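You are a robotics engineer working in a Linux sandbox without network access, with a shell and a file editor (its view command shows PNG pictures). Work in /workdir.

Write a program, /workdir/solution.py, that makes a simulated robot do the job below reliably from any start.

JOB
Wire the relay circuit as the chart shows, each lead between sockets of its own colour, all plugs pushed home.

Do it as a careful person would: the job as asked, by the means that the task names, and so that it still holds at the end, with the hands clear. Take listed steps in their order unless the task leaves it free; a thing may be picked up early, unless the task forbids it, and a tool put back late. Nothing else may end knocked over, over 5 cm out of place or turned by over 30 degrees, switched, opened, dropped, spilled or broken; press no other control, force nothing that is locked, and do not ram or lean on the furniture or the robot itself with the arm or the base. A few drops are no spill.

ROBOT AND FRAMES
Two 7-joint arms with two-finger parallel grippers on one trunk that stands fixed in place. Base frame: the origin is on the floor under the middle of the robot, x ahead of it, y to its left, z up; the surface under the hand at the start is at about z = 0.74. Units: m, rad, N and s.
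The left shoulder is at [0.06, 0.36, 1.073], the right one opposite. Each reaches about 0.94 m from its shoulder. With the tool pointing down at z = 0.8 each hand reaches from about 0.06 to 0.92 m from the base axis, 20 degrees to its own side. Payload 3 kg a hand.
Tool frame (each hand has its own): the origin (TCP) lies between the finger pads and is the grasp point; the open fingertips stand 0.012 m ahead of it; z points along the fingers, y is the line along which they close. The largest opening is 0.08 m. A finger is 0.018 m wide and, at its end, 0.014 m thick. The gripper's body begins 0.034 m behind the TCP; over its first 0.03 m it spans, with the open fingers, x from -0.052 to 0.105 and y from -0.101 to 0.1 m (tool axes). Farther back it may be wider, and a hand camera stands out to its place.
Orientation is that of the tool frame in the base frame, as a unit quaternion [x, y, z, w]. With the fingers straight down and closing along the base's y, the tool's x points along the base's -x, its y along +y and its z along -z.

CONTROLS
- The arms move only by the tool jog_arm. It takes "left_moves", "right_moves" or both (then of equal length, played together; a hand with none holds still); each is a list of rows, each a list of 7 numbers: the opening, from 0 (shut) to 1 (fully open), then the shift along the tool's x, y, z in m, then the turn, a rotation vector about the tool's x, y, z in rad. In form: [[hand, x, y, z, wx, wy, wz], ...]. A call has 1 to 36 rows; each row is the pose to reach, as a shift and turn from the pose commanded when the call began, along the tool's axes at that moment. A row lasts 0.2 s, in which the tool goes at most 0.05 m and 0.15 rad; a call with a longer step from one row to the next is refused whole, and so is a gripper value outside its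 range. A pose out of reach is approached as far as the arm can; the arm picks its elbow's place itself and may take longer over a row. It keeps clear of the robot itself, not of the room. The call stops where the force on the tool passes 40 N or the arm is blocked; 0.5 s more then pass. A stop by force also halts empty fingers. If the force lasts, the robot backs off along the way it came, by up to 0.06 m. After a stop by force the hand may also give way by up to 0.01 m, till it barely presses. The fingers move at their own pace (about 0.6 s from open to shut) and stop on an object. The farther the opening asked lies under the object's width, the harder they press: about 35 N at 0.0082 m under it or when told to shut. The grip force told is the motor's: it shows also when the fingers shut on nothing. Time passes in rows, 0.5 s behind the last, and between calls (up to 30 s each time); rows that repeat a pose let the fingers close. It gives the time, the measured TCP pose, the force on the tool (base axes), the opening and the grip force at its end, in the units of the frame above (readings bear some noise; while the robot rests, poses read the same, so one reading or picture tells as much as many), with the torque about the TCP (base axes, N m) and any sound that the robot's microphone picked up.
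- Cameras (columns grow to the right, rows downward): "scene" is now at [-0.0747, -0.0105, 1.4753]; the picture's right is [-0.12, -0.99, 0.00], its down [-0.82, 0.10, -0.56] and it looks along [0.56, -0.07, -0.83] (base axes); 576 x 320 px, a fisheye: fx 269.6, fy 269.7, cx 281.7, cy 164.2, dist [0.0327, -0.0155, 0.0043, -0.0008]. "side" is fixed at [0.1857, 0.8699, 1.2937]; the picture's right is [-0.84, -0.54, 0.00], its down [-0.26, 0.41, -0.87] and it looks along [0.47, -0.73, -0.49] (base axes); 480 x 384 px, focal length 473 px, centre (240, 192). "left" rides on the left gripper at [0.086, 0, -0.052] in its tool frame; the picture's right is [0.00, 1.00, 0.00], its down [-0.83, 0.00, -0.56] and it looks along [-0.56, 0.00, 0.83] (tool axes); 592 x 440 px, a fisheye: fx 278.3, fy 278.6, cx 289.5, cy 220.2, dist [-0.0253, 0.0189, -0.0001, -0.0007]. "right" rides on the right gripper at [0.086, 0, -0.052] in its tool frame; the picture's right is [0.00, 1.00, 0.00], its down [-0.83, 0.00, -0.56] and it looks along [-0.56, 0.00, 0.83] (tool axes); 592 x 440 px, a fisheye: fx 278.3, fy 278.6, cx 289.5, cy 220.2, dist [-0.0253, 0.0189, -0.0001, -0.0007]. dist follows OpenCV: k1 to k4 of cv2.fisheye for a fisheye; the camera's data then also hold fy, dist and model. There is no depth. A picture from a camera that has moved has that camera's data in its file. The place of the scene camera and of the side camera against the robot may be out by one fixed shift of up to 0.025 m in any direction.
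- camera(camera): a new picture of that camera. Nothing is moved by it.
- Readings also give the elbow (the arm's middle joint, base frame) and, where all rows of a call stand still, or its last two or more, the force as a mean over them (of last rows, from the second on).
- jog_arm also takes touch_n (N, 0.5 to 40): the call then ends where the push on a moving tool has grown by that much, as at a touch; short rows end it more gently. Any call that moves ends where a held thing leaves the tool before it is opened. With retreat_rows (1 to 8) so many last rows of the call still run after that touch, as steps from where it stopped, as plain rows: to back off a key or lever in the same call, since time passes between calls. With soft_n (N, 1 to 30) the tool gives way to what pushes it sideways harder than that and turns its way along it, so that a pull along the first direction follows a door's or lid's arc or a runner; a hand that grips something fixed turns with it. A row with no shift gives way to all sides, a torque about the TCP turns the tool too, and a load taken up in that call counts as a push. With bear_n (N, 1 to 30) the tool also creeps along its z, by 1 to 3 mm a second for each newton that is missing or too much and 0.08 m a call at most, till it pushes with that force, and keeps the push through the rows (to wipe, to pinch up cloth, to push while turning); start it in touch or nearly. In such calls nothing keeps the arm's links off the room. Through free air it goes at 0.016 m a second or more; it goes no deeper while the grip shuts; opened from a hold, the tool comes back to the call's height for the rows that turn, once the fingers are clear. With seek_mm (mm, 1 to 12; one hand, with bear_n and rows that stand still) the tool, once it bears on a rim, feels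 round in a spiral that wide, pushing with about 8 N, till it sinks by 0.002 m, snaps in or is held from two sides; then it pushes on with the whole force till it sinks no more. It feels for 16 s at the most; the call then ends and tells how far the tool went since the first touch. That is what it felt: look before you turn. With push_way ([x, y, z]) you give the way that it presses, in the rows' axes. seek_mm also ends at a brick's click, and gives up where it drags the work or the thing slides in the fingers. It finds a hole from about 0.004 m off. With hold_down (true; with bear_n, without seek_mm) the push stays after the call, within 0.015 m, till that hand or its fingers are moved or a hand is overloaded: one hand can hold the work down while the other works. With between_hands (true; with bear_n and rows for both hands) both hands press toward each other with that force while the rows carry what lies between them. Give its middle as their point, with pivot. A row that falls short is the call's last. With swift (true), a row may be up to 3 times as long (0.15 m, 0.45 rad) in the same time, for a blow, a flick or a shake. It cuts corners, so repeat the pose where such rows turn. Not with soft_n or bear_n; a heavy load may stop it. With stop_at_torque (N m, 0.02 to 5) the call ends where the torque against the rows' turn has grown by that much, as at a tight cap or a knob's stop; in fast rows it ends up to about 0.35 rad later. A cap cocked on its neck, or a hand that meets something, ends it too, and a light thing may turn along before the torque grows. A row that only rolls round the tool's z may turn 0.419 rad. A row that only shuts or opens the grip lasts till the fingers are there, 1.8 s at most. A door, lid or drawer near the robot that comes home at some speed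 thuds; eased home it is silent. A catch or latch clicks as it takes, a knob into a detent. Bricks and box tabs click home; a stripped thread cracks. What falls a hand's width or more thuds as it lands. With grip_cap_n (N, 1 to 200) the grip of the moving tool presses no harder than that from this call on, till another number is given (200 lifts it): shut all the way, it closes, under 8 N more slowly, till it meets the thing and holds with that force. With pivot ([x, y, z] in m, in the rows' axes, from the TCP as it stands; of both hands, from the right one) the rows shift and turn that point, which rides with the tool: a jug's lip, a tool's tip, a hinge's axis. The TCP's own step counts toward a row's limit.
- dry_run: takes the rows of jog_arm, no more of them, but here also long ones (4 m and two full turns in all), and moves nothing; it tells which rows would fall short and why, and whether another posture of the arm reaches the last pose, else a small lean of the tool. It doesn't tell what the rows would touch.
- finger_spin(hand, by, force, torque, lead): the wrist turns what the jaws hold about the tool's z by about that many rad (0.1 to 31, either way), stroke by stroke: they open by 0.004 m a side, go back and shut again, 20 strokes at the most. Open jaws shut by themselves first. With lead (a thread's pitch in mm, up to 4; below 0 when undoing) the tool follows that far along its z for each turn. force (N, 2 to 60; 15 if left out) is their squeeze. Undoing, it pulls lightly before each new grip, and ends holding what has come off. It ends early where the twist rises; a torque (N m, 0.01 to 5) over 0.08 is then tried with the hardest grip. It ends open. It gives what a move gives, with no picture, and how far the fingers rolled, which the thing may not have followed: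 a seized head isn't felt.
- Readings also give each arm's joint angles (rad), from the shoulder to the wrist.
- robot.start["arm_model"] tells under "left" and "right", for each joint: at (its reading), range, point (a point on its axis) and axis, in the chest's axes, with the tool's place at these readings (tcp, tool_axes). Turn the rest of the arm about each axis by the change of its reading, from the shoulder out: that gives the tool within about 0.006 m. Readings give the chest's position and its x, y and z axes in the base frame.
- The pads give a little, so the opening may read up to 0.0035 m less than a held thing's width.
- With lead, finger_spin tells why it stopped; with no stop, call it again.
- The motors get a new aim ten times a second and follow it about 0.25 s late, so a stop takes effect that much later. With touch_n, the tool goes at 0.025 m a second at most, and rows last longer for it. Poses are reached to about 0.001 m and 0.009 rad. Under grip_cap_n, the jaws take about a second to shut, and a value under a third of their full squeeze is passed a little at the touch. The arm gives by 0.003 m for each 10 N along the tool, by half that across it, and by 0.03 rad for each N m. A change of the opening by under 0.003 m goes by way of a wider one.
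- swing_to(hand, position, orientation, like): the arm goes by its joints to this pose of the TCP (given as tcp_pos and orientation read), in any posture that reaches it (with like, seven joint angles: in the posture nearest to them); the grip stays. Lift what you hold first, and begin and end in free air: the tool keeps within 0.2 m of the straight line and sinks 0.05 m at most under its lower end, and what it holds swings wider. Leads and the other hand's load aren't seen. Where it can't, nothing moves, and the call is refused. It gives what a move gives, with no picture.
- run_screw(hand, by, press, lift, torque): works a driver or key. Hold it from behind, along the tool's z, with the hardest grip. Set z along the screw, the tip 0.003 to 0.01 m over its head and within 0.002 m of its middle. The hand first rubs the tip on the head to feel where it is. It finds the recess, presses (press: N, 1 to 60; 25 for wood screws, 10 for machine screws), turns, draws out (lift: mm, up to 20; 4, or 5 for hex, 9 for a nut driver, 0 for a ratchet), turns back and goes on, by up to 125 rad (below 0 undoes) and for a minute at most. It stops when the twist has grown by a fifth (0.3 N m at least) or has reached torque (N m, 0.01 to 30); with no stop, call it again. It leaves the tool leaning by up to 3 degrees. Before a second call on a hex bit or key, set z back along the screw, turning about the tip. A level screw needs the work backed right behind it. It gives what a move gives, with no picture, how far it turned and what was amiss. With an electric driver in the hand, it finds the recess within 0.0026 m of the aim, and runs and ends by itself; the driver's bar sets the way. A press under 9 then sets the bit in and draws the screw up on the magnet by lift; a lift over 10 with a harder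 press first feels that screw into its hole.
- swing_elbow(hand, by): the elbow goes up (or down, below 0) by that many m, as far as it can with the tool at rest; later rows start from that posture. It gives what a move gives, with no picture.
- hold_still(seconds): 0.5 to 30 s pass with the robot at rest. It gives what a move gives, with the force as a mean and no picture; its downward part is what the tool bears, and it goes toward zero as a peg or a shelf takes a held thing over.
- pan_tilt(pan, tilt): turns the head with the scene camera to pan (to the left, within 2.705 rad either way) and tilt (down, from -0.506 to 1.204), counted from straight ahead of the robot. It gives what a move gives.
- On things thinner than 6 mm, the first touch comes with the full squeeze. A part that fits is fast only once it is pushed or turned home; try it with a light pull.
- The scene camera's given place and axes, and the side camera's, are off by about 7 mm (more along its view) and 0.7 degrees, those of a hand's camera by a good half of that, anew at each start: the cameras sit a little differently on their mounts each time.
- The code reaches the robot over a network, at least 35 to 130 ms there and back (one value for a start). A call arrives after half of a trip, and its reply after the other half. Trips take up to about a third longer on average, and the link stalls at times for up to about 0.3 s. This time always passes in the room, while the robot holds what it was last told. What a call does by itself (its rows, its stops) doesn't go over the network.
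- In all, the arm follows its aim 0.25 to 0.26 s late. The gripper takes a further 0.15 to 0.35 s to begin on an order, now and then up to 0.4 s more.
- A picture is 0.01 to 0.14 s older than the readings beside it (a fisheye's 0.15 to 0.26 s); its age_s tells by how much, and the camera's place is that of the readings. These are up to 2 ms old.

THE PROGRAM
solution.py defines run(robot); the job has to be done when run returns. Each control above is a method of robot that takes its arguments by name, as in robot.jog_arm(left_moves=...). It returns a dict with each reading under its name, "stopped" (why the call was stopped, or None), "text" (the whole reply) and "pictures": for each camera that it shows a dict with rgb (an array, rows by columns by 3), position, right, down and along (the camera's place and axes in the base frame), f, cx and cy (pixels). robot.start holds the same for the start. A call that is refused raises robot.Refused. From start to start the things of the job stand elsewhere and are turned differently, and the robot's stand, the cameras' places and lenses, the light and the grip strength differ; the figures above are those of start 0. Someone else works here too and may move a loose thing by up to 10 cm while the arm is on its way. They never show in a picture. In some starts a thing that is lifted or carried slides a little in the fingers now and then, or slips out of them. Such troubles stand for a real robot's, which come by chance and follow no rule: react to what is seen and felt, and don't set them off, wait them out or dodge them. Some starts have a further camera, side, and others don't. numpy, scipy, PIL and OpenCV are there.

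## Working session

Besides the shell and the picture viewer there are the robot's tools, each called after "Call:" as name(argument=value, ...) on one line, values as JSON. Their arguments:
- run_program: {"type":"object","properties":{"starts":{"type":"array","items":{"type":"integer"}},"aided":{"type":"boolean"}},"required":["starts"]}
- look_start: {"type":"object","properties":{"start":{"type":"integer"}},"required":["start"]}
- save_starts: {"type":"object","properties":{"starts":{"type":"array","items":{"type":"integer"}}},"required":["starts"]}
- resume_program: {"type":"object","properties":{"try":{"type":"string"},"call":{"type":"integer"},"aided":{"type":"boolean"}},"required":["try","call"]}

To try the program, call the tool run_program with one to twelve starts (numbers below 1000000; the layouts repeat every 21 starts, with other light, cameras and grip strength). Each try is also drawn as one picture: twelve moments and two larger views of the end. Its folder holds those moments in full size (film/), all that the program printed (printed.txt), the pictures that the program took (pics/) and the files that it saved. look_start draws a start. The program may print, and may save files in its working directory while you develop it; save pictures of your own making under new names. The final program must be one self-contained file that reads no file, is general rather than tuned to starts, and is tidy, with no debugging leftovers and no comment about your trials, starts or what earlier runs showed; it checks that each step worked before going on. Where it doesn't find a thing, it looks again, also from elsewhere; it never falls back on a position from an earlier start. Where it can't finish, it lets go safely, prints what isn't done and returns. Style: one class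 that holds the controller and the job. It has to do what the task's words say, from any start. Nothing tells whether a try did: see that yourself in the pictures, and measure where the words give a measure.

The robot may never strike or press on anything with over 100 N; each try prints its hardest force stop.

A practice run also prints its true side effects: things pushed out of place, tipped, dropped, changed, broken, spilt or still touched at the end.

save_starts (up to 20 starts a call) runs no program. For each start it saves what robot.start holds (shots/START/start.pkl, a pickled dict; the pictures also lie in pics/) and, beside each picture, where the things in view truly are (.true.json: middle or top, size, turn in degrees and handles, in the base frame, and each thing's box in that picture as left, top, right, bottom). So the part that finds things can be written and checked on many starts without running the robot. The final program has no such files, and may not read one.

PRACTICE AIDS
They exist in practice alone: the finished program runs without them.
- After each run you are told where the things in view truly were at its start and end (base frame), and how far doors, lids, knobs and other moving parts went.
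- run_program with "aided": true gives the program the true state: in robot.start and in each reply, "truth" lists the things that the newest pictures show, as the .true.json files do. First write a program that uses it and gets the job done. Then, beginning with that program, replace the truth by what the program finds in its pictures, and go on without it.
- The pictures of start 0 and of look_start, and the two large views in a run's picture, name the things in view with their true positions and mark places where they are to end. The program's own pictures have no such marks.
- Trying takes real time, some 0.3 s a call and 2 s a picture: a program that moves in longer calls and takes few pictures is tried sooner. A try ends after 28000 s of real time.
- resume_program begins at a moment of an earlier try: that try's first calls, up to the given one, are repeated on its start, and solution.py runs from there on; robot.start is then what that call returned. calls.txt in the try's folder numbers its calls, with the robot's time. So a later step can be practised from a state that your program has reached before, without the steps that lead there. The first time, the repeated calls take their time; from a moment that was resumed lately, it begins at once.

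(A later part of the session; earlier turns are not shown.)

```bash
cd /workdir; cat src/a_head.py
```

```text
"""Wires the relay trainer with its six banana leads.

A lead is lifted by one plug and laid out in front of the board with its pins toward the
robot. Each plug is then gripped with the hand leaning back by 45 degrees, so that it points
down when the hand leans forward by as much. Both hand cameras measure how it sits in the
fingers before it is set on its socket and pushed home.

A hand pose is [x, y, z, yaw, tilt, roll] in the base frame: yaw turns about the vertical, a
positive tilt leans the fingertips away from the hand camera's side, and roll leans them
sideways. A plug's pose is the middle of its body's front face and the direction of its pin.
"""
import itertools
from collections import Counter, namedtuple
from contextlib import suppress

import cv2
import numpy as np
from scipy import ndimage
from scipy.optimize import least_squares
from scipy.spatial import cKDTree
from scipy.spatial.transform import Rotation

RED, YELLOW, BLUE = range(3)
COLOUR_NAMES = ("red", "yellow", "blue")
SIDE = {"left": 1, "right": -1}
OTHER = {"left": "right", "right": "left"}
UP = np.array([0.0, 0.0, 1.0])

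# The board's frame has its origin on the bench under the middle of the sockets, x toward the
# chart and y toward the sensor module.
SOCKETS = {
    "SENSOR IN": (0.025, 0.141, RED),
    "SUPPLY 24V a": (0.025, 0.068, RED),
    "SUPPLY 24V b": (0.025, 0.026, RED),
    "RELAY A1": (0.025, -0.026, YELLOW),
    "RELAY 11": (0.025, -0.068, RED),
    "VALVE Y+": (0.025, -0.141, YELLOW),
    "SENSOR OUT": (-0.025, 0.141, YELLOW),
    "SUPPLY 0V a": (-0.025, 0.068, BLUE),
    "SUPPLY 0V b": (-0.025, 0.026, BLUE),
    "RELAY A2": (-0.025, -0.026, BLUE),
    "RELAY 14": (-0.025, -0.068, YELLOW),
    "VALVE Y-": (-0.025, -0.141, BLUE),
}
# The chart's six connections, ordered so that no plug in the front row stands under the
# gripper while it works on the back row.
WIRING = (
    ("RELAY 11", "SUPPLY 24V b"),
    ("SUPPLY 24V a", "SENSOR IN"),
    ("RELAY A1", "SENSOR OUT"),
    ("VALVE Y+", "RELAY 14"),
    ("VALVE Y-", "SUPPLY 0V b"),
    ("RELAY A2", "SUPPLY 0V a"),
)
BENCH_Z = 0.74
BOARD_TOP = 0.06
RING_RADIUS = 0.008
MODULES = np.array([(-0.057, -0.189, 0.0), (0.098, 0.189, BOARD_TOP)])
BASE_PLATE = np.array([(-0.078, -0.193, 0.0), (0.118, 0.193, 0.02)])
CHART = np.array([(0.16, -0.33, 0.0), (0.40, 0.33, 0.28)])
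WALL = np.array([(-1.0, -1.0, 0.0), (1.0, -0.60, 1.0)])
BENCH = np.array([(-0.42, -0.59, -1.0), (0.30, 0.62, 1.0)])
LANE = np.array([(-0.42, -0.22, -1.0), (-0.06, 0.22, 1.0)])
PARKING = (0.28, 0.32, 0.36)  # places beside the lane for leads that are in the way
STANDING_PLUG = np.array([(-0.007, -0.007, 0.0), (0.007, 0.007, 0.045)])

PLUG_RADIUS, PLUG_BODY, PIN_RADIUS, PIN = 0.0065, 0.030, 0.002, 0.016
LEAD_DROP = 0.42  # how far the free plug hangs below a held one
SPAN = 0.32  # between the two plugs of a lead that is nearly taut

# The gripper as boxes in the tool frame.
PALM = ((-0.024, -0.101, -0.10), (0.024, 0.101, -0.034))
HAND_PARTS = (
    PALM,
    ((-0.052, -0.025, -0.09), (-0.024, 0.025, -0.048)),
    ((0.076, -0.016, -0.083), (0.112, 0.016, -0.048)),
    ((-0.045, -0.045, -0.24), (0.045, 0.045, -0.11)),
)
FINGER_WIDTH, FINGER_THICKNESS, FINGERTIP = 0.018, 0.014, 0.012
CAMERA_PLACE, CAMERA_PITCH = np.array([0.086, 0.0, -0.052]), np.radians(34.3)
FULL_OPENING, PICK_OPENING, NARROW_OPENING = 0.08, 0.026, 0.021
HOVER = 0.07
SHOULDER = np.array([0.06, 0.36, 1.073])
POSTURE = (0.0, -0.1, 0.0, 2.3, 0.0, 1.1, 0.0)  # joint angles with the elbow above the shoulder
EASY_TILT = np.radians(-15)  # keeps the wrist well bent
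SLANT = np.radians(45)
ASKEW = np.radians(3)  # how far from upright a pin may be pushed in
PATIENCE = 10  # setbacks with one connection before the job is given up

Plug = namedtuple("Plug", "colour front pin score view bend", defaults=[1])
Hold = namedtuple("Hold", "back opening slanted", defaults=[False])  # back: from the plug's face to the TCP
Grasp = namedtuple("Grasp", "hand pose hold plug cost")
Seat = namedtuple("Seat", "pose joints grasp")

SLANTED_HOLDS = (Hold(0.023, PICK_OPENING, True), Hold(0.023, NARROW_OPENING, True))
MIDDLE_HOLDS = (Hold(0.016, PICK_OPENING), Hold(0.016, NARROW_OPENING))
PIN_HOLD = Hold(-0.0115, 0.012)
CARRYING_HOLDS = (*MIDDLE_HOLDS, Hold(0.022, NARROW_OPENING), PIN_HOLD)

# Paths in mm from a socket, in the board's axes, along which a pin ploughs cables away from it.
# They pass between the rows, clear of the plugs in the sockets next to it.
FURROWS = (
    ((0, 0), (-27, 12), (-27, 45), (-27, 12), (0, 0), (-27, -12), (-27, -45), (-27, -12), (0, 0), (20, 0), (0, 0)),
    ((22, -10), (-27, 12), (-60, 60), (-27, 12), (0, 0)),
    ((22, 10), (-27, -12), (-60, -60), (-27, -12), (0, 0)),
)


def unit(v):
    return v / np.linalg.norm(v, axis=-1, keepdims=True)


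def turn(vector):
    return Rotation.from_rotvec(vector).as_matrix()


def heading(yaw):
    return np.array([np.cos(yaw), np.sin(yaw), 0.0])


def wrapped(angle):
    return (angle + np.pi) % (2 * np.pi) - np.pi


def posed(position, yaw=0.0, tilt=0.0, roll=0.0):
    return np.r_[position, yaw, tilt, roll]


def tool_axes(pose):
    return Rotation.from_euler("ZXY", [pose[3], pose[5], np.pi - pose[4]]).as_matrix()


def approach(pose):
    """The way out of a grasp at this pose: up, leaning with the hand's roll."""
    return turn(pose[5] * heading(pose[3])) @ UP


def shifted(pose, by):
    return pose + np.r_[by, 0, 0, 0]


def aimed(target, distance, yaw, pitch):
    """The hand pose from which its camera looks at target, pitch away from straight down."""
    eye = target - distance * (np.sin(pitch) * heading(yaw) - np.cos(pitch) * UP)
    pose = posed(eye, yaw, pitch - CAMERA_PITCH)
    return shifted(pose, -tool_axes(pose) @ CAMERA_PLACE)


def box_points(box, spacing=1.0):
    ticks = [np.linspace(a, b, 2 + int((b - a) / spacing)) for a, b in zip(*box)]
    return np.array(list(itertools.product(*ticks)))


def box_distance(points, box):
    """Signed distance from a box, negative inside."""
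    out = np.maximum(box[0] - points, points - box[1])
    return np.linalg.norm(np.maximum(out, 0), axis=-1) + np.minimum(out.max(-1), 0)


def finger_box(side, opening):
    ys = sorted((side * opening / 2, side * (opening / 2 + FINGER_THICKNESS)))
    return (-FINGER_WIDTH / 2, ys[0], PALM[1][2]), (FINGER_WIDTH / 2, ys[1], FINGERTIP)


def fingertips(opening):
    """Points on the ends of both fingers, in the tool frame."""
    return np.array([(x, side * (opening / 2 + y), FINGERTIP) for side in (1, -1)
                     for x in np.linspace(-0.5, 0.5, 7) * FINGER_WIDTH
                     for y in np.linspace(0, FINGER_THICKNESS, 6)])


def resting(pose, opening):
    """The pose, moved along its approach till the fingertips rest on the bench."""
    lowest = pose[2] + (fingertips(opening) @ tool_axes(pose)[2]).min()
    return shifted(pose, (BENCH_Z - lowest) / np.cos(pose[5]) * approach(pose))


def connection(name):
    return next(ends for ends in WIRING if name in ends)


def under_gripper(name, other):
    """Tells if a plug in one socket stands under the gripper while it works on the other."""
    (x, y, _), (other_x, other_y, _) = SOCKETS[name], SOCKETS[other]
    return x < other_x and abs(y - other_y) < 0.11


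def lean_of(pin):
    """The hand's tilt at which a pin, given in the tool frame, points straight down."""
    return np.arctan2(pin[0], pin[2])


def tilt_over(name, pin):
    """The tilt that brings a held pin nearest to upright with the palm and the camera clear of the board."""
    return np.clip(lean_of(pin), *np.radians([28, 53 if SOCKETS[name][0] > 0 else 56]))


def sits_well(name, front, pin):
    """Tells if a plug held like this can go home in a socket with the hand clear of the board."""
    return abs(tilt_over(name, pin) - lean_of(pin)) < ASKEW and 0.016 < front @ pin < 0.031


def project(view, points):
    """Pixels of points in a fisheye view."""
    q = (points - view["eye"]) @ view["axes"]
    radius = np.hypot(q[..., 0], q[..., 1]) + 1e-12
    angle = np.arctan2(radius, q[..., 2])
    bent = angle * np.polyval(view["lens"], angle ** 2)
    return q[..., :2] * (bent / radius)[..., None] * view["focal"] + view["centre"]


def rays(view, pixels):
    """Directions of the rays through pixels of a fisheye view."""
    xy = (pixels - view["centre"]) / view["focal"]
    bent = angle = np.linalg.norm(xy, axis=-1, keepdims=True) + 1e-12
    for _ in range(6):
        angle = bent / np.polyval(view["lens"], angle ** 2)
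    return np.concatenate([xy * np.sin(angle) / bent, np.cos(angle)], -1) @ view["axes"].T


def on_level(view, pixels, z):
    """Where the rays through pixels meet the level z; far away if they don't."""
    ways = rays(view, pixels)
    return view["eye"] + ways * (z - view["eye"][2]) / np.minimum(ways[..., 2:], -1e-3)


def hidden(view, points):
    """Which points lie behind one of the view's screens, each a box in a frame of its own."""
    behind = np.zeros(points.shape[:-1], bool)
    for origin, axes, (low, high) in view["screens"]:
        eye, ways = (view["eye"] - origin) @ axes, (points - view["eye"]) @ axes + 1e-12
        a, b = (low - eye) / ways, (high - eye) / ways
        enter, leave = np.minimum(a, b).max(-1), np.maximum(a, b).min(-1)
        behind |= (enter < leave) & (enter < 1) & (leave > 0)
    return behind


def sample(image, pixels):
    return ndimage.map_coordinates(image, [pixels[..., 1], pixels[..., 0]], order=1)


def pixels_of(mask):
    return np.argwhere(mask)[:, ::-1].astype(float)


def colour_maps(rgb):
    """How red, yellow and blue each pixel is, and masks of the three colours."""
    image = rgb.astype(np.float32)
    lit = image[::4, ::4].reshape(-1, 3)
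    lit = lit[(lit.min(1) > 35) & (lit.max(1) < 250)]
    image /= np.median(lit / lit.mean(1, keepdims=True), axis=0)
    r, g, b = cv2.split(cv2.GaussianBlur(image, (0, 0), 0.6))
    chroma = np.stack([r - np.maximum(g, b), np.minimum(r, g) - b, b - np.maximum(r, g)])
    strength = chroma / (np.maximum(np.maximum(r, g), b) + 12)
    limit = np.array([0.24, 0.24, 0.17])[:, None, None]
    return chroma, (strength > limit) & (chroma == chroma.max(0))


def plug_match(view, colour, fronts, pins):
    """How well each plug pose agrees with a view, from -1 to 1; hidden parts count as 0."""
    evidence = 2.0 * view["masks"][colour] - 1
    across = unit(np.cross(pins, fronts - view["eye"]))
    body = np.linspace(-0.027, -0.003, 7)
    regions = (
        (0.36, body, (-0.004, 0.0, 0.004)),
        (-0.22, body, (-0.0095, 0.0095)),
        (-0.14, (0.007, 0.011), (-0.004, 0.0, 0.004)),
        (0.16, (-0.033, -0.037, -0.041, -0.045), (0.0,)),
        (-0.12, (-0.037, -0.041), (-0.0062, 0.0062)),
    )
    score = 0
    for weight, along, aside in regions:
        s, t = np.array(list(itertools.product(along, aside))).T[..., None]
        points = fronts[:, None] + s * pins[:, None] + t * across[:, None]
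        score = score + weight * (sample(evidence, project(view, points)) * ~hidden(view, points)).mean(1)
    return score


def in_mask(view, mask, points):
    """Which points are seen within a mask of the view's pixels."""
    return (sample(mask.astype(np.float32), project(view, points)) > 0.5) & ~hidden(view, points)


def is_plug(plug):
    """Tells a whole plug from one cut by the picture's edge, and from cables that cross or run together."""
    view, sight = plug.view, unit(plug.front - plug.view["eye"])
    across = unit(np.cross(plug.pin, sight))
    body = (plug.front - np.linspace(0.003, 0.027, 9)[:, None, None] * plug.pin
            + np.linspace(-0.005, 0.005, 7)[:, None] * across)
    ahead = PLUG_RADIUS * abs(plug.pin @ sight) + np.array([0.003, 0.006])
    beside_pin = (plug.front + ahead[:, None, None, None] * np.cross(sight, across)
                  + np.outer([1, -1], np.linspace(0, 0.012, 13))[..., None] * across)
    own, others = view["masks"][plug.colour], view["others"][plug.colour]
    forked = in_mask(view, own, beside_pin).any(-1).all()
    whole = in_mask(view, own, body).mean() > 0.65 and in_mask(view, np.maximum(own, others), body).mean() > 0.94
    in_picture = sample(view["lit"], project(view, plug.front[None] + PIN / 2 * plug.pin))[0] > 0.5
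    return whole and in_picture and not forked


def lying_plugs(view, colour, z, allowed):
    """The plugs of a colour that lie on the level z, at places that allowed() accepts."""
    depth = cv2.distanceTransform(view["masks"][colour].astype(np.uint8), cv2.DIST_L2, 5)
    ridge = (depth > 1.5) & (depth > ndimage.maximum_filter(depth, 3) - 0.6)
    points = on_level(view, pixels_of(ridge), z)
    radius = depth[ridge] * np.linalg.norm(points - view["eye"], axis=1) / view["focal"][0]
    points = points[(radius > 0.0038) & (radius < 0.012) & allowed(points) & ~hidden(view, points)]
    points = points[np.unique(np.round(points / 0.003), axis=0, return_index=True)[1]]
    ways = np.array([heading(yaw) for yaw in np.radians(np.arange(0, 360, 15))])
    middles, pins = np.repeat(points, len(ways), 0), np.tile(ways, (len(points), 1))
    scores = plug_match(view, colour, middles + PLUG_BODY / 2 * pins, pins)
    nudges = np.array(list(itertools.product(np.linspace(-3, 3, 5), (-1, 0, 1), np.linspace(-8, 8, 5))))
    plugs = []
    while len(scores) and scores.max() > 0.55:
        middle, pin = middles[scores.argmax()], pins[scores.argmax()]
        aside = np.cross(UP, pin)
        turned = unit(pin + np.radians(nudges[:, 2:]) * aside)
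        fronts = middle + 0.001 * nudges[:, :2] @ [pin, aside] + PLUG_BODY / 2 * turned
        fine = plug_match(view, colour, fronts, turned)
        best = np.argsort(fine)[-5:]
        plugs.append(Plug(colour, fronts[best].mean(0), unit(turned[best].mean(0)), fine.max(), view))
        scores[plug_distance(middles, plugs[-1]) < 0.010] = -1
    return [plug for plug in plugs if plug.score > 0.66 and is_plug(plug)]


def mark_pin(plug):
    """Adds a plug's colourless pin to its view's map of what a finger can't be set down on."""
    view = plug.view
    ends = project(view, plug.front + np.outer([0.003, PIN - 0.003], plug.pin))
    width = 0.007 * view["focal"][0] / np.linalg.norm(plug.front - view["eye"])
    cv2.line(view["litter"], *(tuple(end) for end in np.round(ends).astype(int).tolist()), 1.0, round(width))


def cover(view, mask, points):
    """The share of these places on the bench that a mask of the view covers."""
    return sample(mask, project(view, points * (1, 1, 0) + (BENCH_Z + 0.005) * UP)).mean()


def plug_middle(plug):
    return plug.front - PLUG_BODY / 2 * plug.pin


def bend_of(plug, plugs):
    """The way a lead bends from this plug to its partner, seen from the pin: 1 to the left, -1 to the right."""
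    gaps = [other.front - plug.front for other in plugs if other.colour == plug.colour and other is not plug]
    gap = min(gaps, key=np.linalg.norm, default=UP)
    return -1 if np.linalg.norm(gap) < 0.2 and gap @ np.cross(plug.pin, UP) < 0 else 1


def plug_distance(points, plug):
    """The points' distance from the axis of a plug's body and strain relief."""
    along = np.clip((points - plug.front) @ plug.pin, -0.04, 0)
    return np.linalg.norm(points - plug.front - along[..., None] * plug.pin, axis=-1)


def plug_outline(eye, front, pin):
    """Points on the outline of a plug's coloured part as seen from eye, with outward ways."""
    sight = unit(front - PLUG_BODY / 2 * pin - eye)
    across = unit(np.cross(pin, sight))
    onward = unit(np.cross(sight, across))
    bulge = np.cross(across, pin)
    points, outward = [], []
    for side in (across, -across):
        flank = [(s, PLUG_RADIUS) for s in np.linspace(0.002, 0.028, 10)]
        for s, radius in flank + [(0.033, 0.0032), (0.036, 0.0028), (0.039, 0.0024)]:
            points.append(front - s * pin + radius * side)
            outward.append(side)
        for rim, sign, offsets in ((front, 1, (0.0032, 0.004, 0.0048)),
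                                   (front - PLUG_BODY * pin, -1, (0.0048, 0.0054))):
            toward = np.sign(pin @ (rim - eye)) * -np.sign(bulge @ sight) * sign
            for t in offsets:
                points.append(rim + t * side + toward * np.sqrt(PLUG_RADIUS ** 2 - t * t) * bulge)
                outward.append(sign * onward)
    return np.array(points), np.array(outward)


def outline_edges(view, colour, front, pin, reach):
    """For each outline point: the colour edge near it, the edge's normal, and if it was found."""
    points, outward = plug_outline(view["eye"], front, pin)
    steps = np.linspace(-1, 1, 41)
    span = reach + 0.001
    lines = project(view, points[:, None] + span * steps[:, None] * outward[:, None])
    slope = -ndimage.gaussian_filter1d(sample(view["chroma"][colour], lines), 2, order=1)
    best = np.argmax(slope * np.exp(-steps ** 2), axis=1)
    rows = np.arange(len(points))
    peak = slope[rows, best]
    weights = np.clip(slope - 0.6 * peak[:, None], 0, None) * (abs(np.arange(41) - best[:, None]) < 8)
    edges = (lines * weights[..., None]).sum(1) / (weights.sum(1)[:, None] + 1e-9)
    normals = unit(lines[:, -1] - lines[:, 0])
    mask = view["masks"][colour].astype(np.float32)
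    found = ((peak > 0) & (abs(steps[best]) * span < reach)
             & (sample(mask, edges - 1.5 * normals) > 0.5) & (sample(mask, edges + 3.5 * normals) < 0.5)
             & ~hidden(view, points + 0.001 * outward) & ~hidden(view, points - 0.001 * outward))
    return edges, normals, found


def fit_plug(views, colour, front, pin, normal, leeway):
    """Fits a plug's outline to the views' colour edges.

    The plug lies near the plane with this normal. leeway says how far it may be off along its
    pin, across it, out of the plane (m), and turned in and out of the plane (rad). Returns its
    pose and the number of outline points that fit in each view.
    """
    basis = np.array([pin, np.cross(normal, pin), normal])

    def moved(x):
        x = x * leeway
        swung = unit(pin + x[3:] @ basis[1:])
        return front + x[:3] @ basis + (swung - pin) * PLUG_BODY / 2, swung

    def misses(x, edges):
        return [((project(view, plug_outline(view["eye"], *moved(x))[0]) - at) * normals).sum(1)[found]
                for view, (at, normals, found) in zip(views, edges)]

    x = np.zeros(5)
    for reach in (0.003, 0.002, 0.0015):
        edges = [outline_edges(view, colour, *moved(x), reach) for view in views]
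        x = least_squares(lambda x: np.concatenate(misses(x, edges) + [0.5 * x]), x,
                          loss="soft_l1", f_scale=0.6, max_nfev=12).x
    return *moved(x), [int((abs(miss) < 1.3).sum()) for miss in misses(x, edges)]


def ring_blobs(view, z):
    """Places and colours of the socket-sized patches on the level z."""
    blobs = []
    for colour, mask in enumerate(view["masks"]):
        labels, _ = ndimage.label(ndimage.binary_fill_holes(mask))
        for index, window in enumerate(ndimage.find_objects(labels), 1):
            pixels = pixels_of(labels[window] == index) + (window[1].start, window[0].start)
            if 8 < len(pixels) < 3000:
                patch = on_level(view, pixels, z)[:, :2]
                narrow, wide = 4 * np.sqrt(abs(np.linalg.eigvalsh(np.cov(patch.T))))
                if narrow > 0.009 and wide < 0.024:
                    blobs.append((*patch.mean(0), colour))
    return np.array(blobs).reshape(-1, 3)


def match_sockets(blobs):
    """The place and yaw of the socket pattern that fits the blobs best, and how many fit."""
    model = np.array(list(SOCKETS.values()))
    pairs = np.argwhere(model[:, None, 2] == blobs[None, :, 2])
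    best = (None, 0.0, 0.0)
    for (a, i), (b, j) in itertools.combinations(pairs, 2):
        known, seen = complex(*(model[b] - model[a])[:2]), complex(*(blobs[j] - blobs[i])[:2])
        if abs(known) < 0.08 or abs(abs(known) - abs(seen)) > 0.008:
            continue
        yaw = np.angle(seen / known)
        turned = model[:, :2] @ turn(yaw * UP)[:2, :2].T
        place = blobs[i, :2] - turned[a]
        gaps = np.linalg.norm((turned + place)[:, None] - blobs[None, :, :2], axis=2)
        gaps += model[:, None, 2] != blobs[None, :, 2]
        score = np.clip(1 - (gaps.min(1) / 0.008) ** 2, 0, 1).sum()
        if score > best[2]:
            best = (place, yaw, score)
    return best


def ring_centre(view, colour, guess):
    """The pixel of a socket ring's middle near guess, or None if the ring isn't seen whole."""
    step = 0.0004
    ticks = np.arange(-40, 41) * step
    grid = guess + np.stack([*np.meshgrid(ticks, ticks), np.zeros((81, 81))], -1)
    patch = sample(view["chroma"][colour], project(view, grid))
    level = np.percentile(patch, 93)
    labels, _ = ndimage.label(ndimage.binary_fill_holes(patch > level / 2))
    disc = grid[labels == labels[40, 40]]
    if level < 15 or not labels[40, 40] or len(disc) < 100:
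        return None
    radii = 2 * np.sqrt(abs(np.linalg.eigvalsh(np.cov(disc[:, :2].T))))
    if abs(radii - RING_RADIUS).max() > 0.0009:
        return None
    return project(view, disc.mean(0))
```

```bash
cd /workdir; cat src/b_motion.py
```

```text
class Setback(Exception):
    """A step didn't work; the job looks anew and tries again."""


class RelayWirer:
    """The robot's controller and the wiring job."""

    def __init__(self, robot):
        self.robot = robot
        self.troubles = (Setback, robot.Refused)
        self.readings = dict(robot.start)
        self.opening = {hand: FULL_OPENING for hand in SIDE}
        self.held = {hand: None for hand in SIDE}
        self.mount = {hand: np.zeros(6) for hand in SIDE}
        self.board, self.yaw = None, 0.0
        self.plugged = {}
        self.missed = []
        self.balks = Counter()
        self.popped = False
        self.hand_points = np.vstack([box_points(part, 0.012) for part in HAND_PARTS])

    # ---- Arms ----

    def measured(self, hand):
        """The TCP's position and the tool's axes."""
        return (np.array(self.readings[f"{hand}_tcp_pos"]),
                Rotation.from_quat(self.readings[f"{hand}_orientation"]).as_matrix())

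    def pose(self, hand):
        position, axes = self.measured(hand)
        yaw, roll, pitch = Rotation.from_matrix(axes).as_euler("ZXY")
        return posed(position, self.within_range(hand, yaw), wrapped(np.pi - pitch), roll)

    @staticmethod
    def within_range(hand, yaw):
        """The yaw as the wrist takes it; it turns much farther inward than outward."""
        middle = -SIDE[hand] * np.radians(60)
        return middle + wrapped(yaw - middle)

    @staticmethod
    def from_shoulder(hand, point):
        """The level way from a shoulder to a point."""
        return (point - SHOULDER * (1, SIDE[hand], 1)) * (1, 1, 0)

    def heard(self, sound):
        return sound in str(self.readings.get("heard"))

    def rows(self, hand, poses):
        position, axes = self.measured(hand)
        return [[self.opening[hand] / FULL_OPENING, *((pose[:3] - position) @ axes).tolist(),
                 *Rotation.from_matrix(axes.T @ tool_axes(pose)).as_rotvec().tolist()] for pose in poses]

    def steps(self, hand, path, step, gentle):
        """A path cut into rows. A gentle one is averaged over a hanging lead's swing time."""
        poses = [self.pose(hand)]
        for goal in path:
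            change = goal - poses[-1]
            count = max(1, np.linalg.norm(change[:3]) / step, np.linalg.norm(change[3:]) / 0.125)
            poses += list(np.linspace(poses[-1], goal, int(np.ceil(count)) + 1)[1:])
        if gentle:
            padded = np.array(poses[:1] * 5 + poses + poses[-1:] * 5)
            poses = [padded[i:i + 6].mean(0) for i in range(len(poses) + 5)]
        return poses[1:]

    def move(self, paths, step=0.04, rest=0, gentle=False, **options):
        """Moves hands along their paths together. Returns why it stopped short, or None."""
        plans = {hand: self.steps(hand, path, step, gentle) for hand, path in paths.items()}
        length = max(map(len, plans.values())) + rest
        plans = {hand: np.array(plan + plan[-1:] * (length - len(plan))) for hand, plan in plans.items()}
        turned = np.max([np.linalg.norm(plan[:, 3:] - self.pose(hand)[3:], axis=1)
                         for hand, plan in plans.items()], axis=0)
        count = min(36, int((np.maximum.accumulate(turned) < 2.4).sum()))
        moves = {f"{hand}_moves": self.rows(hand, plan[:count]) for hand, plan in plans.items()}
        self.readings = self.robot.jog_arm(**moves, **options)
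        self.popped |= self.heard("pop")
        if self.readings["stopped"] or "out of reach" in self.readings["text"]:
            return self.readings["stopped"] or "out of reach"
        if count < length:
            return self.move({hand: plan[count:] for hand, plan in plans.items()}, 0.048, **options)
        return None

    def go(self, hand, *path, roughly=False, **options):
        """Moves one hand through free air; roughly, it need only go as far as it reaches."""
        stopped = self.move({hand: path}, **options)
        self.check_hold(hand)
        if stopped and not (roughly and stopped == "out of reach"):
            raise Setback(f"the {hand} hand didn't get through: {stopped}")

    def reaches(self, hand, *path):
        reply = self.robot.dry_run(**{f"{hand}_moves": self.rows(hand, self.steps(hand, path, 0.3, False)[-36:])})
        return "fall short" not in reply["text"]

    def grip(self, hand, opening):
        """Works the fingers; a jolt against the bench may halt them once."""
        self.opening[hand] = opening
        if self.move({hand: [self.pose(hand)]}):
            self.move({hand: [self.pose(hand)]})

    def holds(self, hand):
        narrowest = 2 * (PIN_RADIUS if self.held[hand].hold == PIN_HOLD else PLUG_RADIUS)
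        return narrowest - 0.0035 < self.readings[f"{hand}_opening"] < 2 * PLUG_RADIUS + 0.0015

    def check_hold(self, hand):
        if self.held[hand] and not self.holds(hand):
            raise Setback(f"a plug slipped out of the {hand} hand")

    def settle(self, hand, pose, tolerance):
        """Works off the error that the joints' friction leaves."""
        for _ in range(4):
            error = pose - self.pose(hand)
            if np.linalg.norm(error[:2]) < tolerance and abs(error[2]) < 0.002 and abs(error[3:]).max() < 0.015:
                return
            self.go(hand, self.pose(hand) + 0.8 * error)

    def lower(self, hand, goal, beyond):
        """Lowers the hand to a pose, slowly at the end, and on by so much unless it touches.

        Returns how far above the pose it ends.
        """
        here, way = self.pose(hand), approach(goal)
        height = (here - goal)[:3] @ way
        depths = np.arange(height + beyond, max(height - 0.005, 0), -0.0012)[::-1]
        self.move({hand: [shifted(here, -depth * way) for depth in depths]}, step=0.005, touch_n=2.5)
        return (self.pose(hand) - goal)[:3] @ way

    def home(self, hand):
        return posed([0.52, self.board[1] + 0.40 * SIDE[hand], BENCH_Z + 0.30], 0, EASY_TILT)

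    def aloft(self, hand, position, yaw):
        """A pose for carrying, at or near a position.

        Close to the shoulder the tool leans, or the arm would fold and swing its elbow out.
        """
        way = self.from_shoulder(hand, position)
        distance, bearing = np.linalg.norm(way), np.arctan2(way[1], way[0]) - yaw
        lean = np.clip(2.5 * (0.60 - distance), 0, 0.6)
        return posed(position - max(0, distance - 0.60) * unit(way), yaw,
                     -lean * np.cos(bearing), -lean * np.sin(bearing))

    def transit(self, hand, goal):
        """A path to goal that passes above the board and its leads."""
        here = self.pose(hand)
        level = BENCH_Z + 0.22
        if np.linalg.norm(goal[:2] - here[:2]) < 0.03:
            return [goal]
        return [shifted(pose, max(0, level - pose[2]) * UP) for pose in (here, goal) if pose[2] < level] + [goal]

    def swing(self, hand, pose, posture=POSTURE):
        """Takes an empty hand to a pose in free air, with the arm near a posture."""
        twist = abs(np.subtract(self.readings[f"{hand}_joint angles"], posture))[[0, 2, 4]]
        if (twist < (0.45, 1.0, 1.0)).all() and abs(pose - self.pose(hand))[1] < 0.25:
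            if np.linalg.norm(pose - self.pose(hand)) < 0.03 or not self.move({hand: self.transit(hand, pose)}):
                return
        if self.pose(hand)[2] < BENCH_Z + 0.24:
            self.move({hand: [shifted(self.pose(hand), (BENCH_Z + 0.26 - self.pose(hand)[2]) * UP)]})
        with suppress(self.robot.Refused):
            self.readings = self.robot.swing_to(
                hand=hand, position=pose[:3].tolist(), like=list(posture),
                orientation=Rotation.from_matrix(tool_axes(pose)).as_quat().tolist())
        if np.linalg.norm((pose - self.pose(hand))[:3]) > 0.02:
            self.go(hand, *self.transit(hand, pose))

    def elbow_inward(self, hand):
        """How far the elbow stands inward of the upright plane through shoulder and wrist."""
        position, axes = self.measured(hand)
        wrist, elbow = (self.from_shoulder(hand, np.array(point))
                        for point in (position - 0.25 * axes[:, 2], self.readings[f"{hand}_elbow"]))
        return SIDE[hand] * np.cross(elbow, unit(wrist))[2]

    def tend_elbow(self, hand):
        """Keeps the elbow off the wall: one that is poised over a twisted shoulder would tip outward."""
        if self.readings[f"{hand}_joint angles"][0] > 1.4 and 0 < self.elbow_inward(hand) < 0.16:
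            self.readings = self.robot.swing_elbow(hand=hand, by=-0.05)
        if self.elbow_inward(hand) < -0.03:
            self.readings = self.robot.swing_elbow(hand=hand, by=0.2)

    def withdraw(self, hand):
        """Takes a hand out of the other one's way."""
        self.swing(hand, self.home(hand))

    # ---- Pictures ----

    def screens(self):
        """The things of known shape that may hide a plug."""
        boxes = []
        for hand in SIDE:
            fingers = [finger_box(side, self.readings[f"{hand}_opening"]) for side in (1, -1)]
            boxes += [(*self.measured(hand), np.array(box)) for box in (PALM, *fingers)]
        if self.board is not None:
            boxes.append((self.board, turn(self.yaw * UP), MODULES))
            boxes += [(self.socket(name), np.eye(3), STANDING_PLUG) for name in self.plugged]
        return boxes

    def view_of(self, hand, picture):
        left, _, right = np.linalg.svd(np.array([picture[k] for k in ("right", "down", "along")]).T)
        chroma, masks = colour_maps(picture["rgb"])
        others = [ndimage.binary_dilation(masks.any(0) & ~mask, iterations=2) for mask in masks]
        view = dict(hand=hand, told=(np.array(picture["position"]), left @ right),
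                    focal=np.array([picture["f"], picture["fy"]]),
                    centre=np.array([picture["cx"], picture["cy"]]),
                    lens=np.r_[picture["dist"][::-1], 1.0], chroma=chroma, masks=masks,
                    others=np.float32(others), litter=np.float32(masks.any(0)),
                    lit=np.float32(picture["rgb"].max(2) > 12), screens=self.screens())
        return self.mounted(view, self.mount[hand])

    @staticmethod
    def mounted(view, mount):
        """The view with its camera shifted and turned on its mount."""
        eye, axes = view["told"]
        return dict(view, eye=eye + axes @ mount[:3], axes=axes @ turn(mount[3:]))

    def look(self, hand):
        return self.view_of(hand, self.robot.camera(camera=hand)["pictures"][hand])

    def look_from(self, poses):
        """Takes hands to these poses together and returns their views."""
        stopped = self.move({hand: self.transit(hand, pose) for hand, pose in poses.items()}, rest=2)
        if stopped and stopped != "out of reach":
            raise Setback(f"the way to a viewpoint was blocked: {stopped}")
        return [self.look(hand) for hand in poses]

    # ---- The board ----

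    def on_bench(self, x, y, height=0.0):
        """A point given in the board's frame."""
        return self.board + turn(self.yaw * UP) @ [x, y, height]

    def from_board(self, points):
        return (points - self.board) @ turn(self.yaw * UP)

    def socket(self, name):
        return self.on_bench(*SOCKETS[name][:2], BOARD_TOP)

    def view_board(self, aims):
        """Yields a view for each aim: a place on the board, and the camera's yaw and pitch in degrees."""
        hand = "left" if self.on_bench(*aims[0][:2])[1] > 0 else "right"
        self.withdraw(OTHER[hand])
        for x, y, yaw, pitch in aims:
            self.swing(hand, aimed(self.on_bench(x, y, BOARD_TOP), 0.3, self.yaw + np.radians(yaw), np.radians(pitch)))
            yield from self.look_from({hand: self.pose(hand)})

    def spot_board(self, view):
        """Takes the board's rough place from a view, if the view shows it."""
        place, yaw, score = match_sockets(ring_blobs(view, BENCH_Z + BOARD_TOP))
        if score >= 6:
            self.board, self.yaw = np.r_[place, BENCH_Z], yaw
        return score >= 6

    def sight_sockets(self, view):
        """The sockets that a view shows whole, as indices and pixels."""
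        if not self.spot_board(view):
            return None
        seen = [(index, ring_centre(view, SOCKETS[name][2], self.socket(name)))
                for index, name in enumerate(SOCKETS)]
        seen = [(index, pixel) for index, pixel in seen if pixel is not None]
        return (view, *map(np.array, zip(*seen))) if len(seen) >= 4 else None

    def calibrate(self, sightings):
        """Fits the board's pose and both cameras' mounts to the sockets seen in several views."""
        model = np.array([(x, y, BOARD_TOP) for x, y, _ in SOCKETS.values()])
        leeway = np.r_[0.05, 0.05, 0.0005, 0.1, np.tile(np.repeat([0.005, 0.008], 3), 2)]
        first = np.r_[self.board, self.yaw, np.zeros(12)]

        def misses(x):
            fit = first + x * leeway
            mounts = dict(zip(SIDE, fit[4:].reshape(2, 6)))
            points = fit[:3] + model @ turn(fit[3] * UP).T
            return np.concatenate([(project(self.mounted(view, mounts[view["hand"]]), points[which]) - pixels).ravel()
                                   for view, which, pixels in sightings] + [0.4 * x])

        result = least_squares(misses, np.zeros(16), loss="soft_l1", f_scale=0.5)
        if np.median(abs(result.fun[:-16])) > 0.6:
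            raise Setback("the views of the board don't agree")
        fit = first + result.x * leeway
        self.board, self.yaw = fit[:3], fit[3]
        self.mount = dict(zip(SIDE, fit[4:].reshape(2, 6)))

    def find_board(self):
        """Finds the board, and measures it and the hand cameras' mounts from several sides."""
        views = [self.view_of(hand, self.robot.start["pictures"][hand]) for hand in SIDE]
        spots = [(0.50, 0.16), (0.62, 0.25), (0.40, 0.30), (0.62, 0.14)]
        while not any(self.spot_board(view) for view in views):
            if not spots:
                raise Setback("the board is nowhere to be seen")
            x, y = spots.pop(0)
            views = self.look_from({hand: posed([x, y * side, 1.08], tilt=-0.2) for hand, side in SIDE.items()})
        sightings = []
        for hand, side in SIDE.items():
            self.withdraw(OTHER[hand])
            found = []
            for y, yaw, pitch in ((0.04, 35, 50), (-0.06, 0, 34), (0.04, -60, 40), (0.20, -5, 30),
                                  (0.0, -30, 45), (0.08, 15, 25)):
                pose = aimed(self.on_bench(0, y * side, BOARD_TOP), 0.24, *np.radians([yaw * side, pitch]))
                found += filter(None, map(self.sight_sockets, self.look_from({hand: pose})))
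                if len(found) == 4:
                    break
            if len(found) < 2:
                raise Setback(f"the {hand} camera doesn't show the sockets")
            sightings += found
        self.calibrate(sightings)
```

```bash
cd /workdir; sed -n 1,300p src/c_job.py
```

```text
    # ---- Loose plugs ----

    def plugs_in(self, views, colours=(RED, YELLOW, BLUE)):
        """The plugs lying on the bench, each as its best view shows it."""
        found = []
        for view in views:
            def allowed(points):
                local = self.from_board(points)
                return ((box_distance(local, BENCH) < 0) & (box_distance(local, CHART) > 0)
                        & (np.linalg.norm(points - view["eye"], axis=1) < 0.56))

            for colour in colours:
                found += lying_plugs(view, colour, BENCH_Z + PLUG_RADIUS, allowed)
        plugs = []
        for plug in sorted(found, key=lambda p: 0.3 * np.linalg.norm(p.front - p.view["eye"]) - p.score):
            mark_pin(plug)
            if all(plug_distance(plug_middle(plug), other) > 0.009 for other in plugs):
                plugs.append(plug)
        return [plug._replace(bend=bend_of(plug, plugs)) for plug in plugs]

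    def in_lane(self, plug):
        return box_distance(self.from_board(plug_middle(plug)), LANE) < 0

    def misses(self, plug):
        """The holds that were tried in vain on a plug lying here."""
        return [hold for other, hold in self.missed if np.linalg.norm(other.front - plug.front) < 0.012]

    def strangers(self, plugs, colour):
        """The plugs of other colours in the lane, but for those that can't be had."""
        return [plug for plug in plugs if self.in_lane(plug) and plug.colour != colour and len(self.misses(plug)) < 3]

    def survey(self, colour):
        """The plugs on the bench; if none has this colour, both hands look from more places."""
        for hand in SIDE:
            self.withdraw(hand)
        views = []
        for spots in ([(-0.19, 0.24, 14), (0.0, 0.36, 23)], [(-0.24, 0.40, 5), (-0.05, 0.24, 10), (0.10, 0.42, 30)]):
            for x, y, pitch in spots:
                views += self.look_from({hand: aimed(self.on_bench(x, y * side), 0.38, self.yaw, np.radians(pitch))
                                         for hand, side in SIDE.items()})
            plugs = self.plugs_in(views)
            if any(plug.colour == colour for plug in plugs):
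                return plugs
        raise Setback(f"no loose {COLOUR_NAMES[colour]} plug is to be seen")

    def lane_plugs(self, y, colour, count):
        """The lane's plugs of a colour, and its strangers; it looks twice for the expected count."""
        hand = "left" if self.on_bench(-0.2, y)[1] > 0 else "right"
        self.withdraw(OTHER[hand])
        views = []
        for x, aside, pitch in ((-0.14, 0.0, 24), (-0.17, 0.08, 5)):
            pose = aimed(self.on_bench(x, y + aside * SIDE[hand]), 0.36, self.yaw, np.radians(pitch))
            self.swing(hand, pose)
            views += self.look_from({hand: pose})
            plugs = self.plugs_in(views)
            own = [plug for plug in plugs if plug.colour == colour and self.in_lane(plug)]
            if len(own) == count:
                break
        return own, self.strangers(plugs, colour)

    # ---- Picking up ----

    def clearance(self, pose, opening):
        """How far the hand at this pose stays from the board, its plugs, the chart and the wall."""
        fingers = [box_points(finger_box(side, opening), 0.012) for side in (1, -1)]
        points = self.from_board(pose[:3] + np.vstack([self.hand_points, *fingers]) @ tool_axes(pose).T)
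        boxes = [MODULES, BASE_PLATE, CHART, WALL]
        boxes += [STANDING_PLUG * (2, 2, 1.6) + self.from_board(self.socket(name)) for name in self.plugged]
        return min(box_distance(points, box).min() for box in boxes)

    def grasp_at(self, hand, plug, hold, skew, tilt, roll):
        """A grasp with the fingertips on the bench; its cost says how awkward it is."""
        yaw = self.within_range(hand, np.arctan2(-plug.pin[1], -plug.pin[0]) + skew)
        pose = resting(posed(plug.front - hold.back * plug.pin, yaw, tilt, roll), hold.opening)
        view, axes, misses = plug.view, tool_axes(pose), self.misses(plug)
        trodden = cover(view, view["litter"], pose[:3] + fingertips(hold.opening) @ axes.T)
        pinched = cover(view, view["others"][plug.colour], pose[:3] + fingertips(0) @ axes.T)
        wrist_reach = np.linalg.norm(self.from_shoulder(hand, pose[:3] - 0.2 * axes[:, 2]))
        crossing = max(0, -SIDE[hand] * self.from_board(pose[:3])[1] - 0.15)
        cost = (6 * trodden + 4 * pinched - 20 * hold.opening + 4 * crossing
                + 2 * abs(skew) + 5 * abs(roll) + 0.8 * abs(tilt - EASY_TILT) + 0.3 * abs(yaw + 0.3 * SIDE[hand])
                + wrist_reach + 6 * max(0, 0.40 - wrist_reach) + 0.5 * (hold == PIN_HOLD)
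                + 0.5 * len(misses) + 0.5 * misses.count(hold) - 2 * plug.score - 0.1 * plug.bend)
        return Grasp(hand, pose, hold, plug, cost)

    def grasps(self, hand, plug, hold):
        """The ways to set the hand on a plug for a hold."""
        if hold.slanted:
            angles = [(0, -SLANT, 0)]
        elif hold == PIN_HOLD:
            angles = np.radians([(0, tilt, 0) for tilt in (-15, 0, 20)])
        else:
            angles = np.radians(list(itertools.product((0, -15, 15), (-15, 0, -30, 20), (0, 9, -9, 12, -12, 14, -14))))
        return [self.grasp_at(hand, plug, hold, *option) for option in angles]

    def choose(self, plugs, holds, hands, goal):
        """The best grasp that is clear of things and within reach, for a plug bound for goal, or None."""
        grasps = [grasp for option in itertools.product(hands, plugs, holds) for grasp in self.grasps(*option)]
        tried = set()
        for grasp in sorted(grasps, key=lambda g: g.cost + np.linalg.norm(self.from_shoulder(g.hand, goal))):
            kind = (grasp.hand, *grasp.plug.front, *grasp.pose[3:5])
            if kind in tried or self.clearance(grasp.pose, grasp.hold.opening) < 0.0025:
                continue
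            tried.add(kind)
            self.withdraw(OTHER[grasp.hand])
            hover = shifted(grasp.pose, HOVER * approach(grasp.pose))
            if self.reaches(grasp.hand, *self.transit(grasp.hand, hover), grasp.pose):
                return grasp
        return None

    def look_closely(self, grasp, holds):
        """Hovers over a grasp and plans it anew from a close view, following a plug that has moved."""
        hand = grasp.hand
        for _ in range(3):
            self.opening[hand] = 0.05
            self.go(hand, *self.transit(hand, shifted(grasp.pose, HOVER * approach(grasp.pose))), rest=2)
            view = self.look(hand)
            gap, plug = min(((np.linalg.norm(plug.front - grasp.plug.front), plug)
                             for plug in self.plugs_in([view], [grasp.plug.colour])),
                            key=lambda pair: pair[0], default=(np.inf, None))
            if gap > 0.12:
                break
            front, pin, _ = fit_plug([view], plug.colour, plug.front, plug.pin, UP,
                                     np.array([0.004, 0.004, 0.001, 0.2, 0.05]))
            plug = plug._replace(front=front, pin=unit(pin * (1, 1, 0)), bend=grasp.plug.bend)
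            grasp = self.choose([plug], holds, [hand], front)
            if grasp is None:
                break
            if gap < 0.02:
                return grasp
        raise Setback("a plug can't be gripped where it was seen")

    def pick(self, plugs, holds, goal):
        """Grips one of these lying plugs and lifts it a little. Returns the hand, or None if no hold suits."""
        grasp = self.choose(plugs, holds, SIDE, goal)
        if grasp is None:
            return None
        hand = grasp.hand
        self.missed.append((grasp.plug, None))
        grasp = self.look_closely(grasp, holds)
        self.missed[-1] = (grasp.plug, grasp.hold)
        above = shifted(grasp.pose, 0.025 * approach(grasp.pose))
        self.opening[hand] = grasp.hold.opening
        self.go(hand, above, rest=1)
        self.settle(hand, above, 0.0015)
        steep = abs(grasp.pose[4:]).sum() > 0.3  # only a corner of the pads is then level with the plug
        if self.lower(hand, grasp.pose, 0.006 if steep else -0.0013) > 0.0045:
            self.go(hand, above)
            if not grasp.hold.slanted:
                self.shove(hand, grasp.plug)
            raise Setback("the fingers met something above the bench")
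        self.grip(hand, 0)
        self.held[hand] = grasp._replace(pose=self.pose(hand))
        if not self.holds(hand):
            raise Setback("the fingers didn't close on the plug")
        self.missed.pop()
        self.go(hand, shifted(self.pose(hand), 0.06 * approach(grasp.pose)), step=0.02)
        return hand

    def shove(self, hand, plug):
        """Pushes a plug back by its pin, out from beside its neighbour."""
        flank = plug.front - np.linspace(0, PLUG_BODY, 9)[:, None] * plug.pin
        aside = min((np.cross(UP, plug.pin), np.cross(plug.pin, UP)),
                    key=lambda way: cover(plug.view, plug.view["litter"], flank + 0.016 * way))
        start, end = (self.grasp_at(hand, plug._replace(front=plug.front + 0.011 * aside), Hold(back, 0), 0, 0, 0).pose
                      for back in (-PIN - 0.016, 0.025))
        if min(self.clearance(start, 0), self.clearance(end, 0)) > 0.003:
            self.opening[hand] = 0
            self.go(hand, shifted(start, 0.025 * UP), rest=3)
            if self.lower(hand, start, -0.002) < 0.005:
                self.move({hand: [shifted(end, 0.002 * UP)]}, step=0.005, touch_n=4)
            self.go(hand, shifted(self.pose(hand), 0.05 * UP))

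    def take(self, plugs, goal):
        """Picks up one of these plugs, to move its lead toward goal. Returns the hand."""
        hand = self.pick(plugs, CARRYING_HOLDS, goal)
        if hand is None:
            self.missed += [(plug, None) for plug in plugs]
            raise Setback("no plug of the lead can be gripped")
        return hand

    def in_hand(self, hand):
        """The held plug's front face and pin in the tool frame, as it lay when it was gripped."""
        grasp = self.held[hand]
        axes = tool_axes(grasp.pose)
        return (grasp.plug.front - grasp.pose[:3]) @ axes * (1, 0, 1), unit(grasp.plug.pin @ axes * (1, 0, 1))

    # ---- Laying out ----

    def release(self, hand):
        self.held[hand] = None
        self.grip(hand, NARROW_OPENING)

    def set_down(self, hand, x, y, yaw, *path):
        """Carries the held plug along a path and lowers it onto the bench with its pin toward the robot."""
        tilt = min(self.held[hand].pose[4], EASY_TILT)
        pose = resting(posed(self.on_bench(x, y), self.yaw + yaw, tilt), 2 * PLUG_RADIUS)
        self.go(hand, *path, shifted(pose, 0.025 * UP), step=0.03)
        self.lower(hand, pose, -0.002)

    def let_go(self, hand):
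        self.release(hand)
        self.go(hand, shifted(self.pose(hand), 0.05 * UP))

    def swivel(self, hand):
        """Leans the hand back while the bench keeps its lightly held plug level, and lifts the plug."""
        here, grasp = self.pose(hand), self.held[hand]
        tilts = np.linspace(here[4], -SLANT - 0.06, 10)
        path = [resting(posed(here[:3], here[3], tilt), 2 * PLUG_RADIUS) for tilt in tilts]
        self.move({hand: [here]}, rest=2, grip_cap_n=4)
        self.move({hand: path}, step=0.002, rest=1)
        self.move({hand: [self.pose(hand)]}, rest=3, grip_cap_n=200)
        pin = -heading(here[3])
        front = np.r_[here[:2], BENCH_Z + PLUG_RADIUS] + grasp.hold.back * pin
        self.held[hand] = grasp._replace(pose=self.pose(hand), plug=grasp.plug._replace(front=front, pin=pin))
        self.go(hand, shifted(self.pose(hand), 0.06 * UP), step=0.02)

    def lay_out(self, hand, x, left_y, right_y):
        """Lifts the held lead till it hangs and lays it down untwisted, as a U that opens toward the robot."""
        grasp, here = self.held[hand], self.pose(hand)
        tail_y, head_y = (left_y, right_y)[::grasp.plug.bend]
        x += grasp.hold.back - 0.015
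        self.missed = [miss for miss in self.missed if miss[0].colour != grasp.plug.colour]

        def over(ahead, share, height):
            pose = self.aloft(hand, self.on_bench(x + ahead, tail_y + share * (head_y - tail_y), height), self.yaw)
            droop = np.sin(np.clip(grasp.pose[4] - pose[4], -0.5, 1.0))
            return shifted(pose, 0.045 * droop * UP)

        place = self.from_board(here[:3])
        top = self.aloft(hand, self.on_bench(min(place[0], -0.1), place[1], LEAD_DROP + 0.06), here[3])
        self.go(hand, shifted(here, 0.12 * UP), top, roughly=True)
        self.tend_elbow(hand)
        self.go(hand, over(-0.105, 0, LEAD_DROP + 0.04), gentle=True, rest=2)
        self.go(hand, over(-0.105, 0, LEAD_DROP - 0.015), step=0.02, rest=2)
        splay = 0.25 * np.sign(tail_y - head_y)
        self.set_down(hand, x, head_y, splay, over(-0.045, 0, 0.35), over(0.025, 0.85, 0.16))
        self.let_go(hand)

    def draw_out(self, hand, name):
        """Sets the held plug down as far in front of a socket as a lead plugged in there reaches."""
        x, y = SOCKETS[name][:2]
        self.set_down(hand, -0.275, y, 0, *(self.aloft(hand, self.on_bench(x + ahead, y, height), self.yaw)
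                                            for ahead, height in ((-0.12, 0.33), (-0.23, 0.20))))

    @staticmethod
    def with_partners(chosen, plugs):
        """The chosen plugs and the ones of their colour that lie right beside them."""
        return [plug for plug in plugs if any(
            plug.colour == other.colour and np.linalg.norm(plug.front - other.front) < 0.06 for other in chosen)]

    def park(self, hand, y):
        """Lays the held lead toward the bench's left front corner, away from the wall."""
        if hand == "left":
            self.lay_out(hand, -0.27, y + 0.10, y)
        else:
            self.lay_out(hand, -0.26, 0.14, 0.04)

    def parking(self, plugs):
        """The parking place that is farthest from these plugs."""
        places = [self.from_board(plug.front)[:2] for plug in plugs if not self.in_lane(plug)]
        return max(PARKING, key=lambda y: min((np.linalg.norm(at - (-0.17, y + 0.05)) for at in places), default=0))

    @staticmethod
    def staging(name):
        """Where across the lane the left and the right plug of a lead for this socket are laid.

        The right one goes in first, so that the cable bends the way it will run on the board.
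        """
        y = max(SOCKETS[name][1] + 0.02, -0.02)
        return y, y - 0.15

    def stage(self, name):
        """Clears the lane and lays a lead of a socket's colour out in it."""
        colour = SOCKETS[name][2]
        for _ in range(6):
            plugs = self.survey(colour)
            own = [plug for plug in plugs if plug.colour == colour]
            crowd = [plug for plug in own if self.in_lane(plug)]
            in_way = self.strangers(plugs, colour) or (crowd if len(crowd) > 2 else [])
            if not in_way:
                hand = self.take(self.with_partners(crowd, plugs) or own, self.on_bench(-0.26, SOCKETS[name][1]))
                return self.lay_out(hand, -0.26, *self.staging(name))
            y = self.parking(plugs)
            self.park(self.take(self.with_partners(in_way, plugs), self.on_bench(-0.27, y)), y)
        raise Setback("the bench in front of the board isn't clear")

    def take_head(self, name):
        """Picks up a plug of the lead that is laid out, ready to go into a socket. Returns the hand."""
        plugs, strangers = self.lane_plugs(np.mean(self.staging(name)), SOCKETS[name][2], 2)
        if len(plugs) != 2 or strangers:
            raise Setback("the lead doesn't lie alone in front of the board")
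        for plug in sorted(plugs, key=lambda plug: self.from_board(plug.front)[1]):
            if hand := self.pick([plug], SLANTED_HOLDS, self.socket(name)):
                return hand
        raise Setback("the lead doesn't lie as it should")

    def take_tail(self, anchor, name):
        """Picks up the free plug of the lead in anchor, ready to go into a socket. Returns the hand.
```

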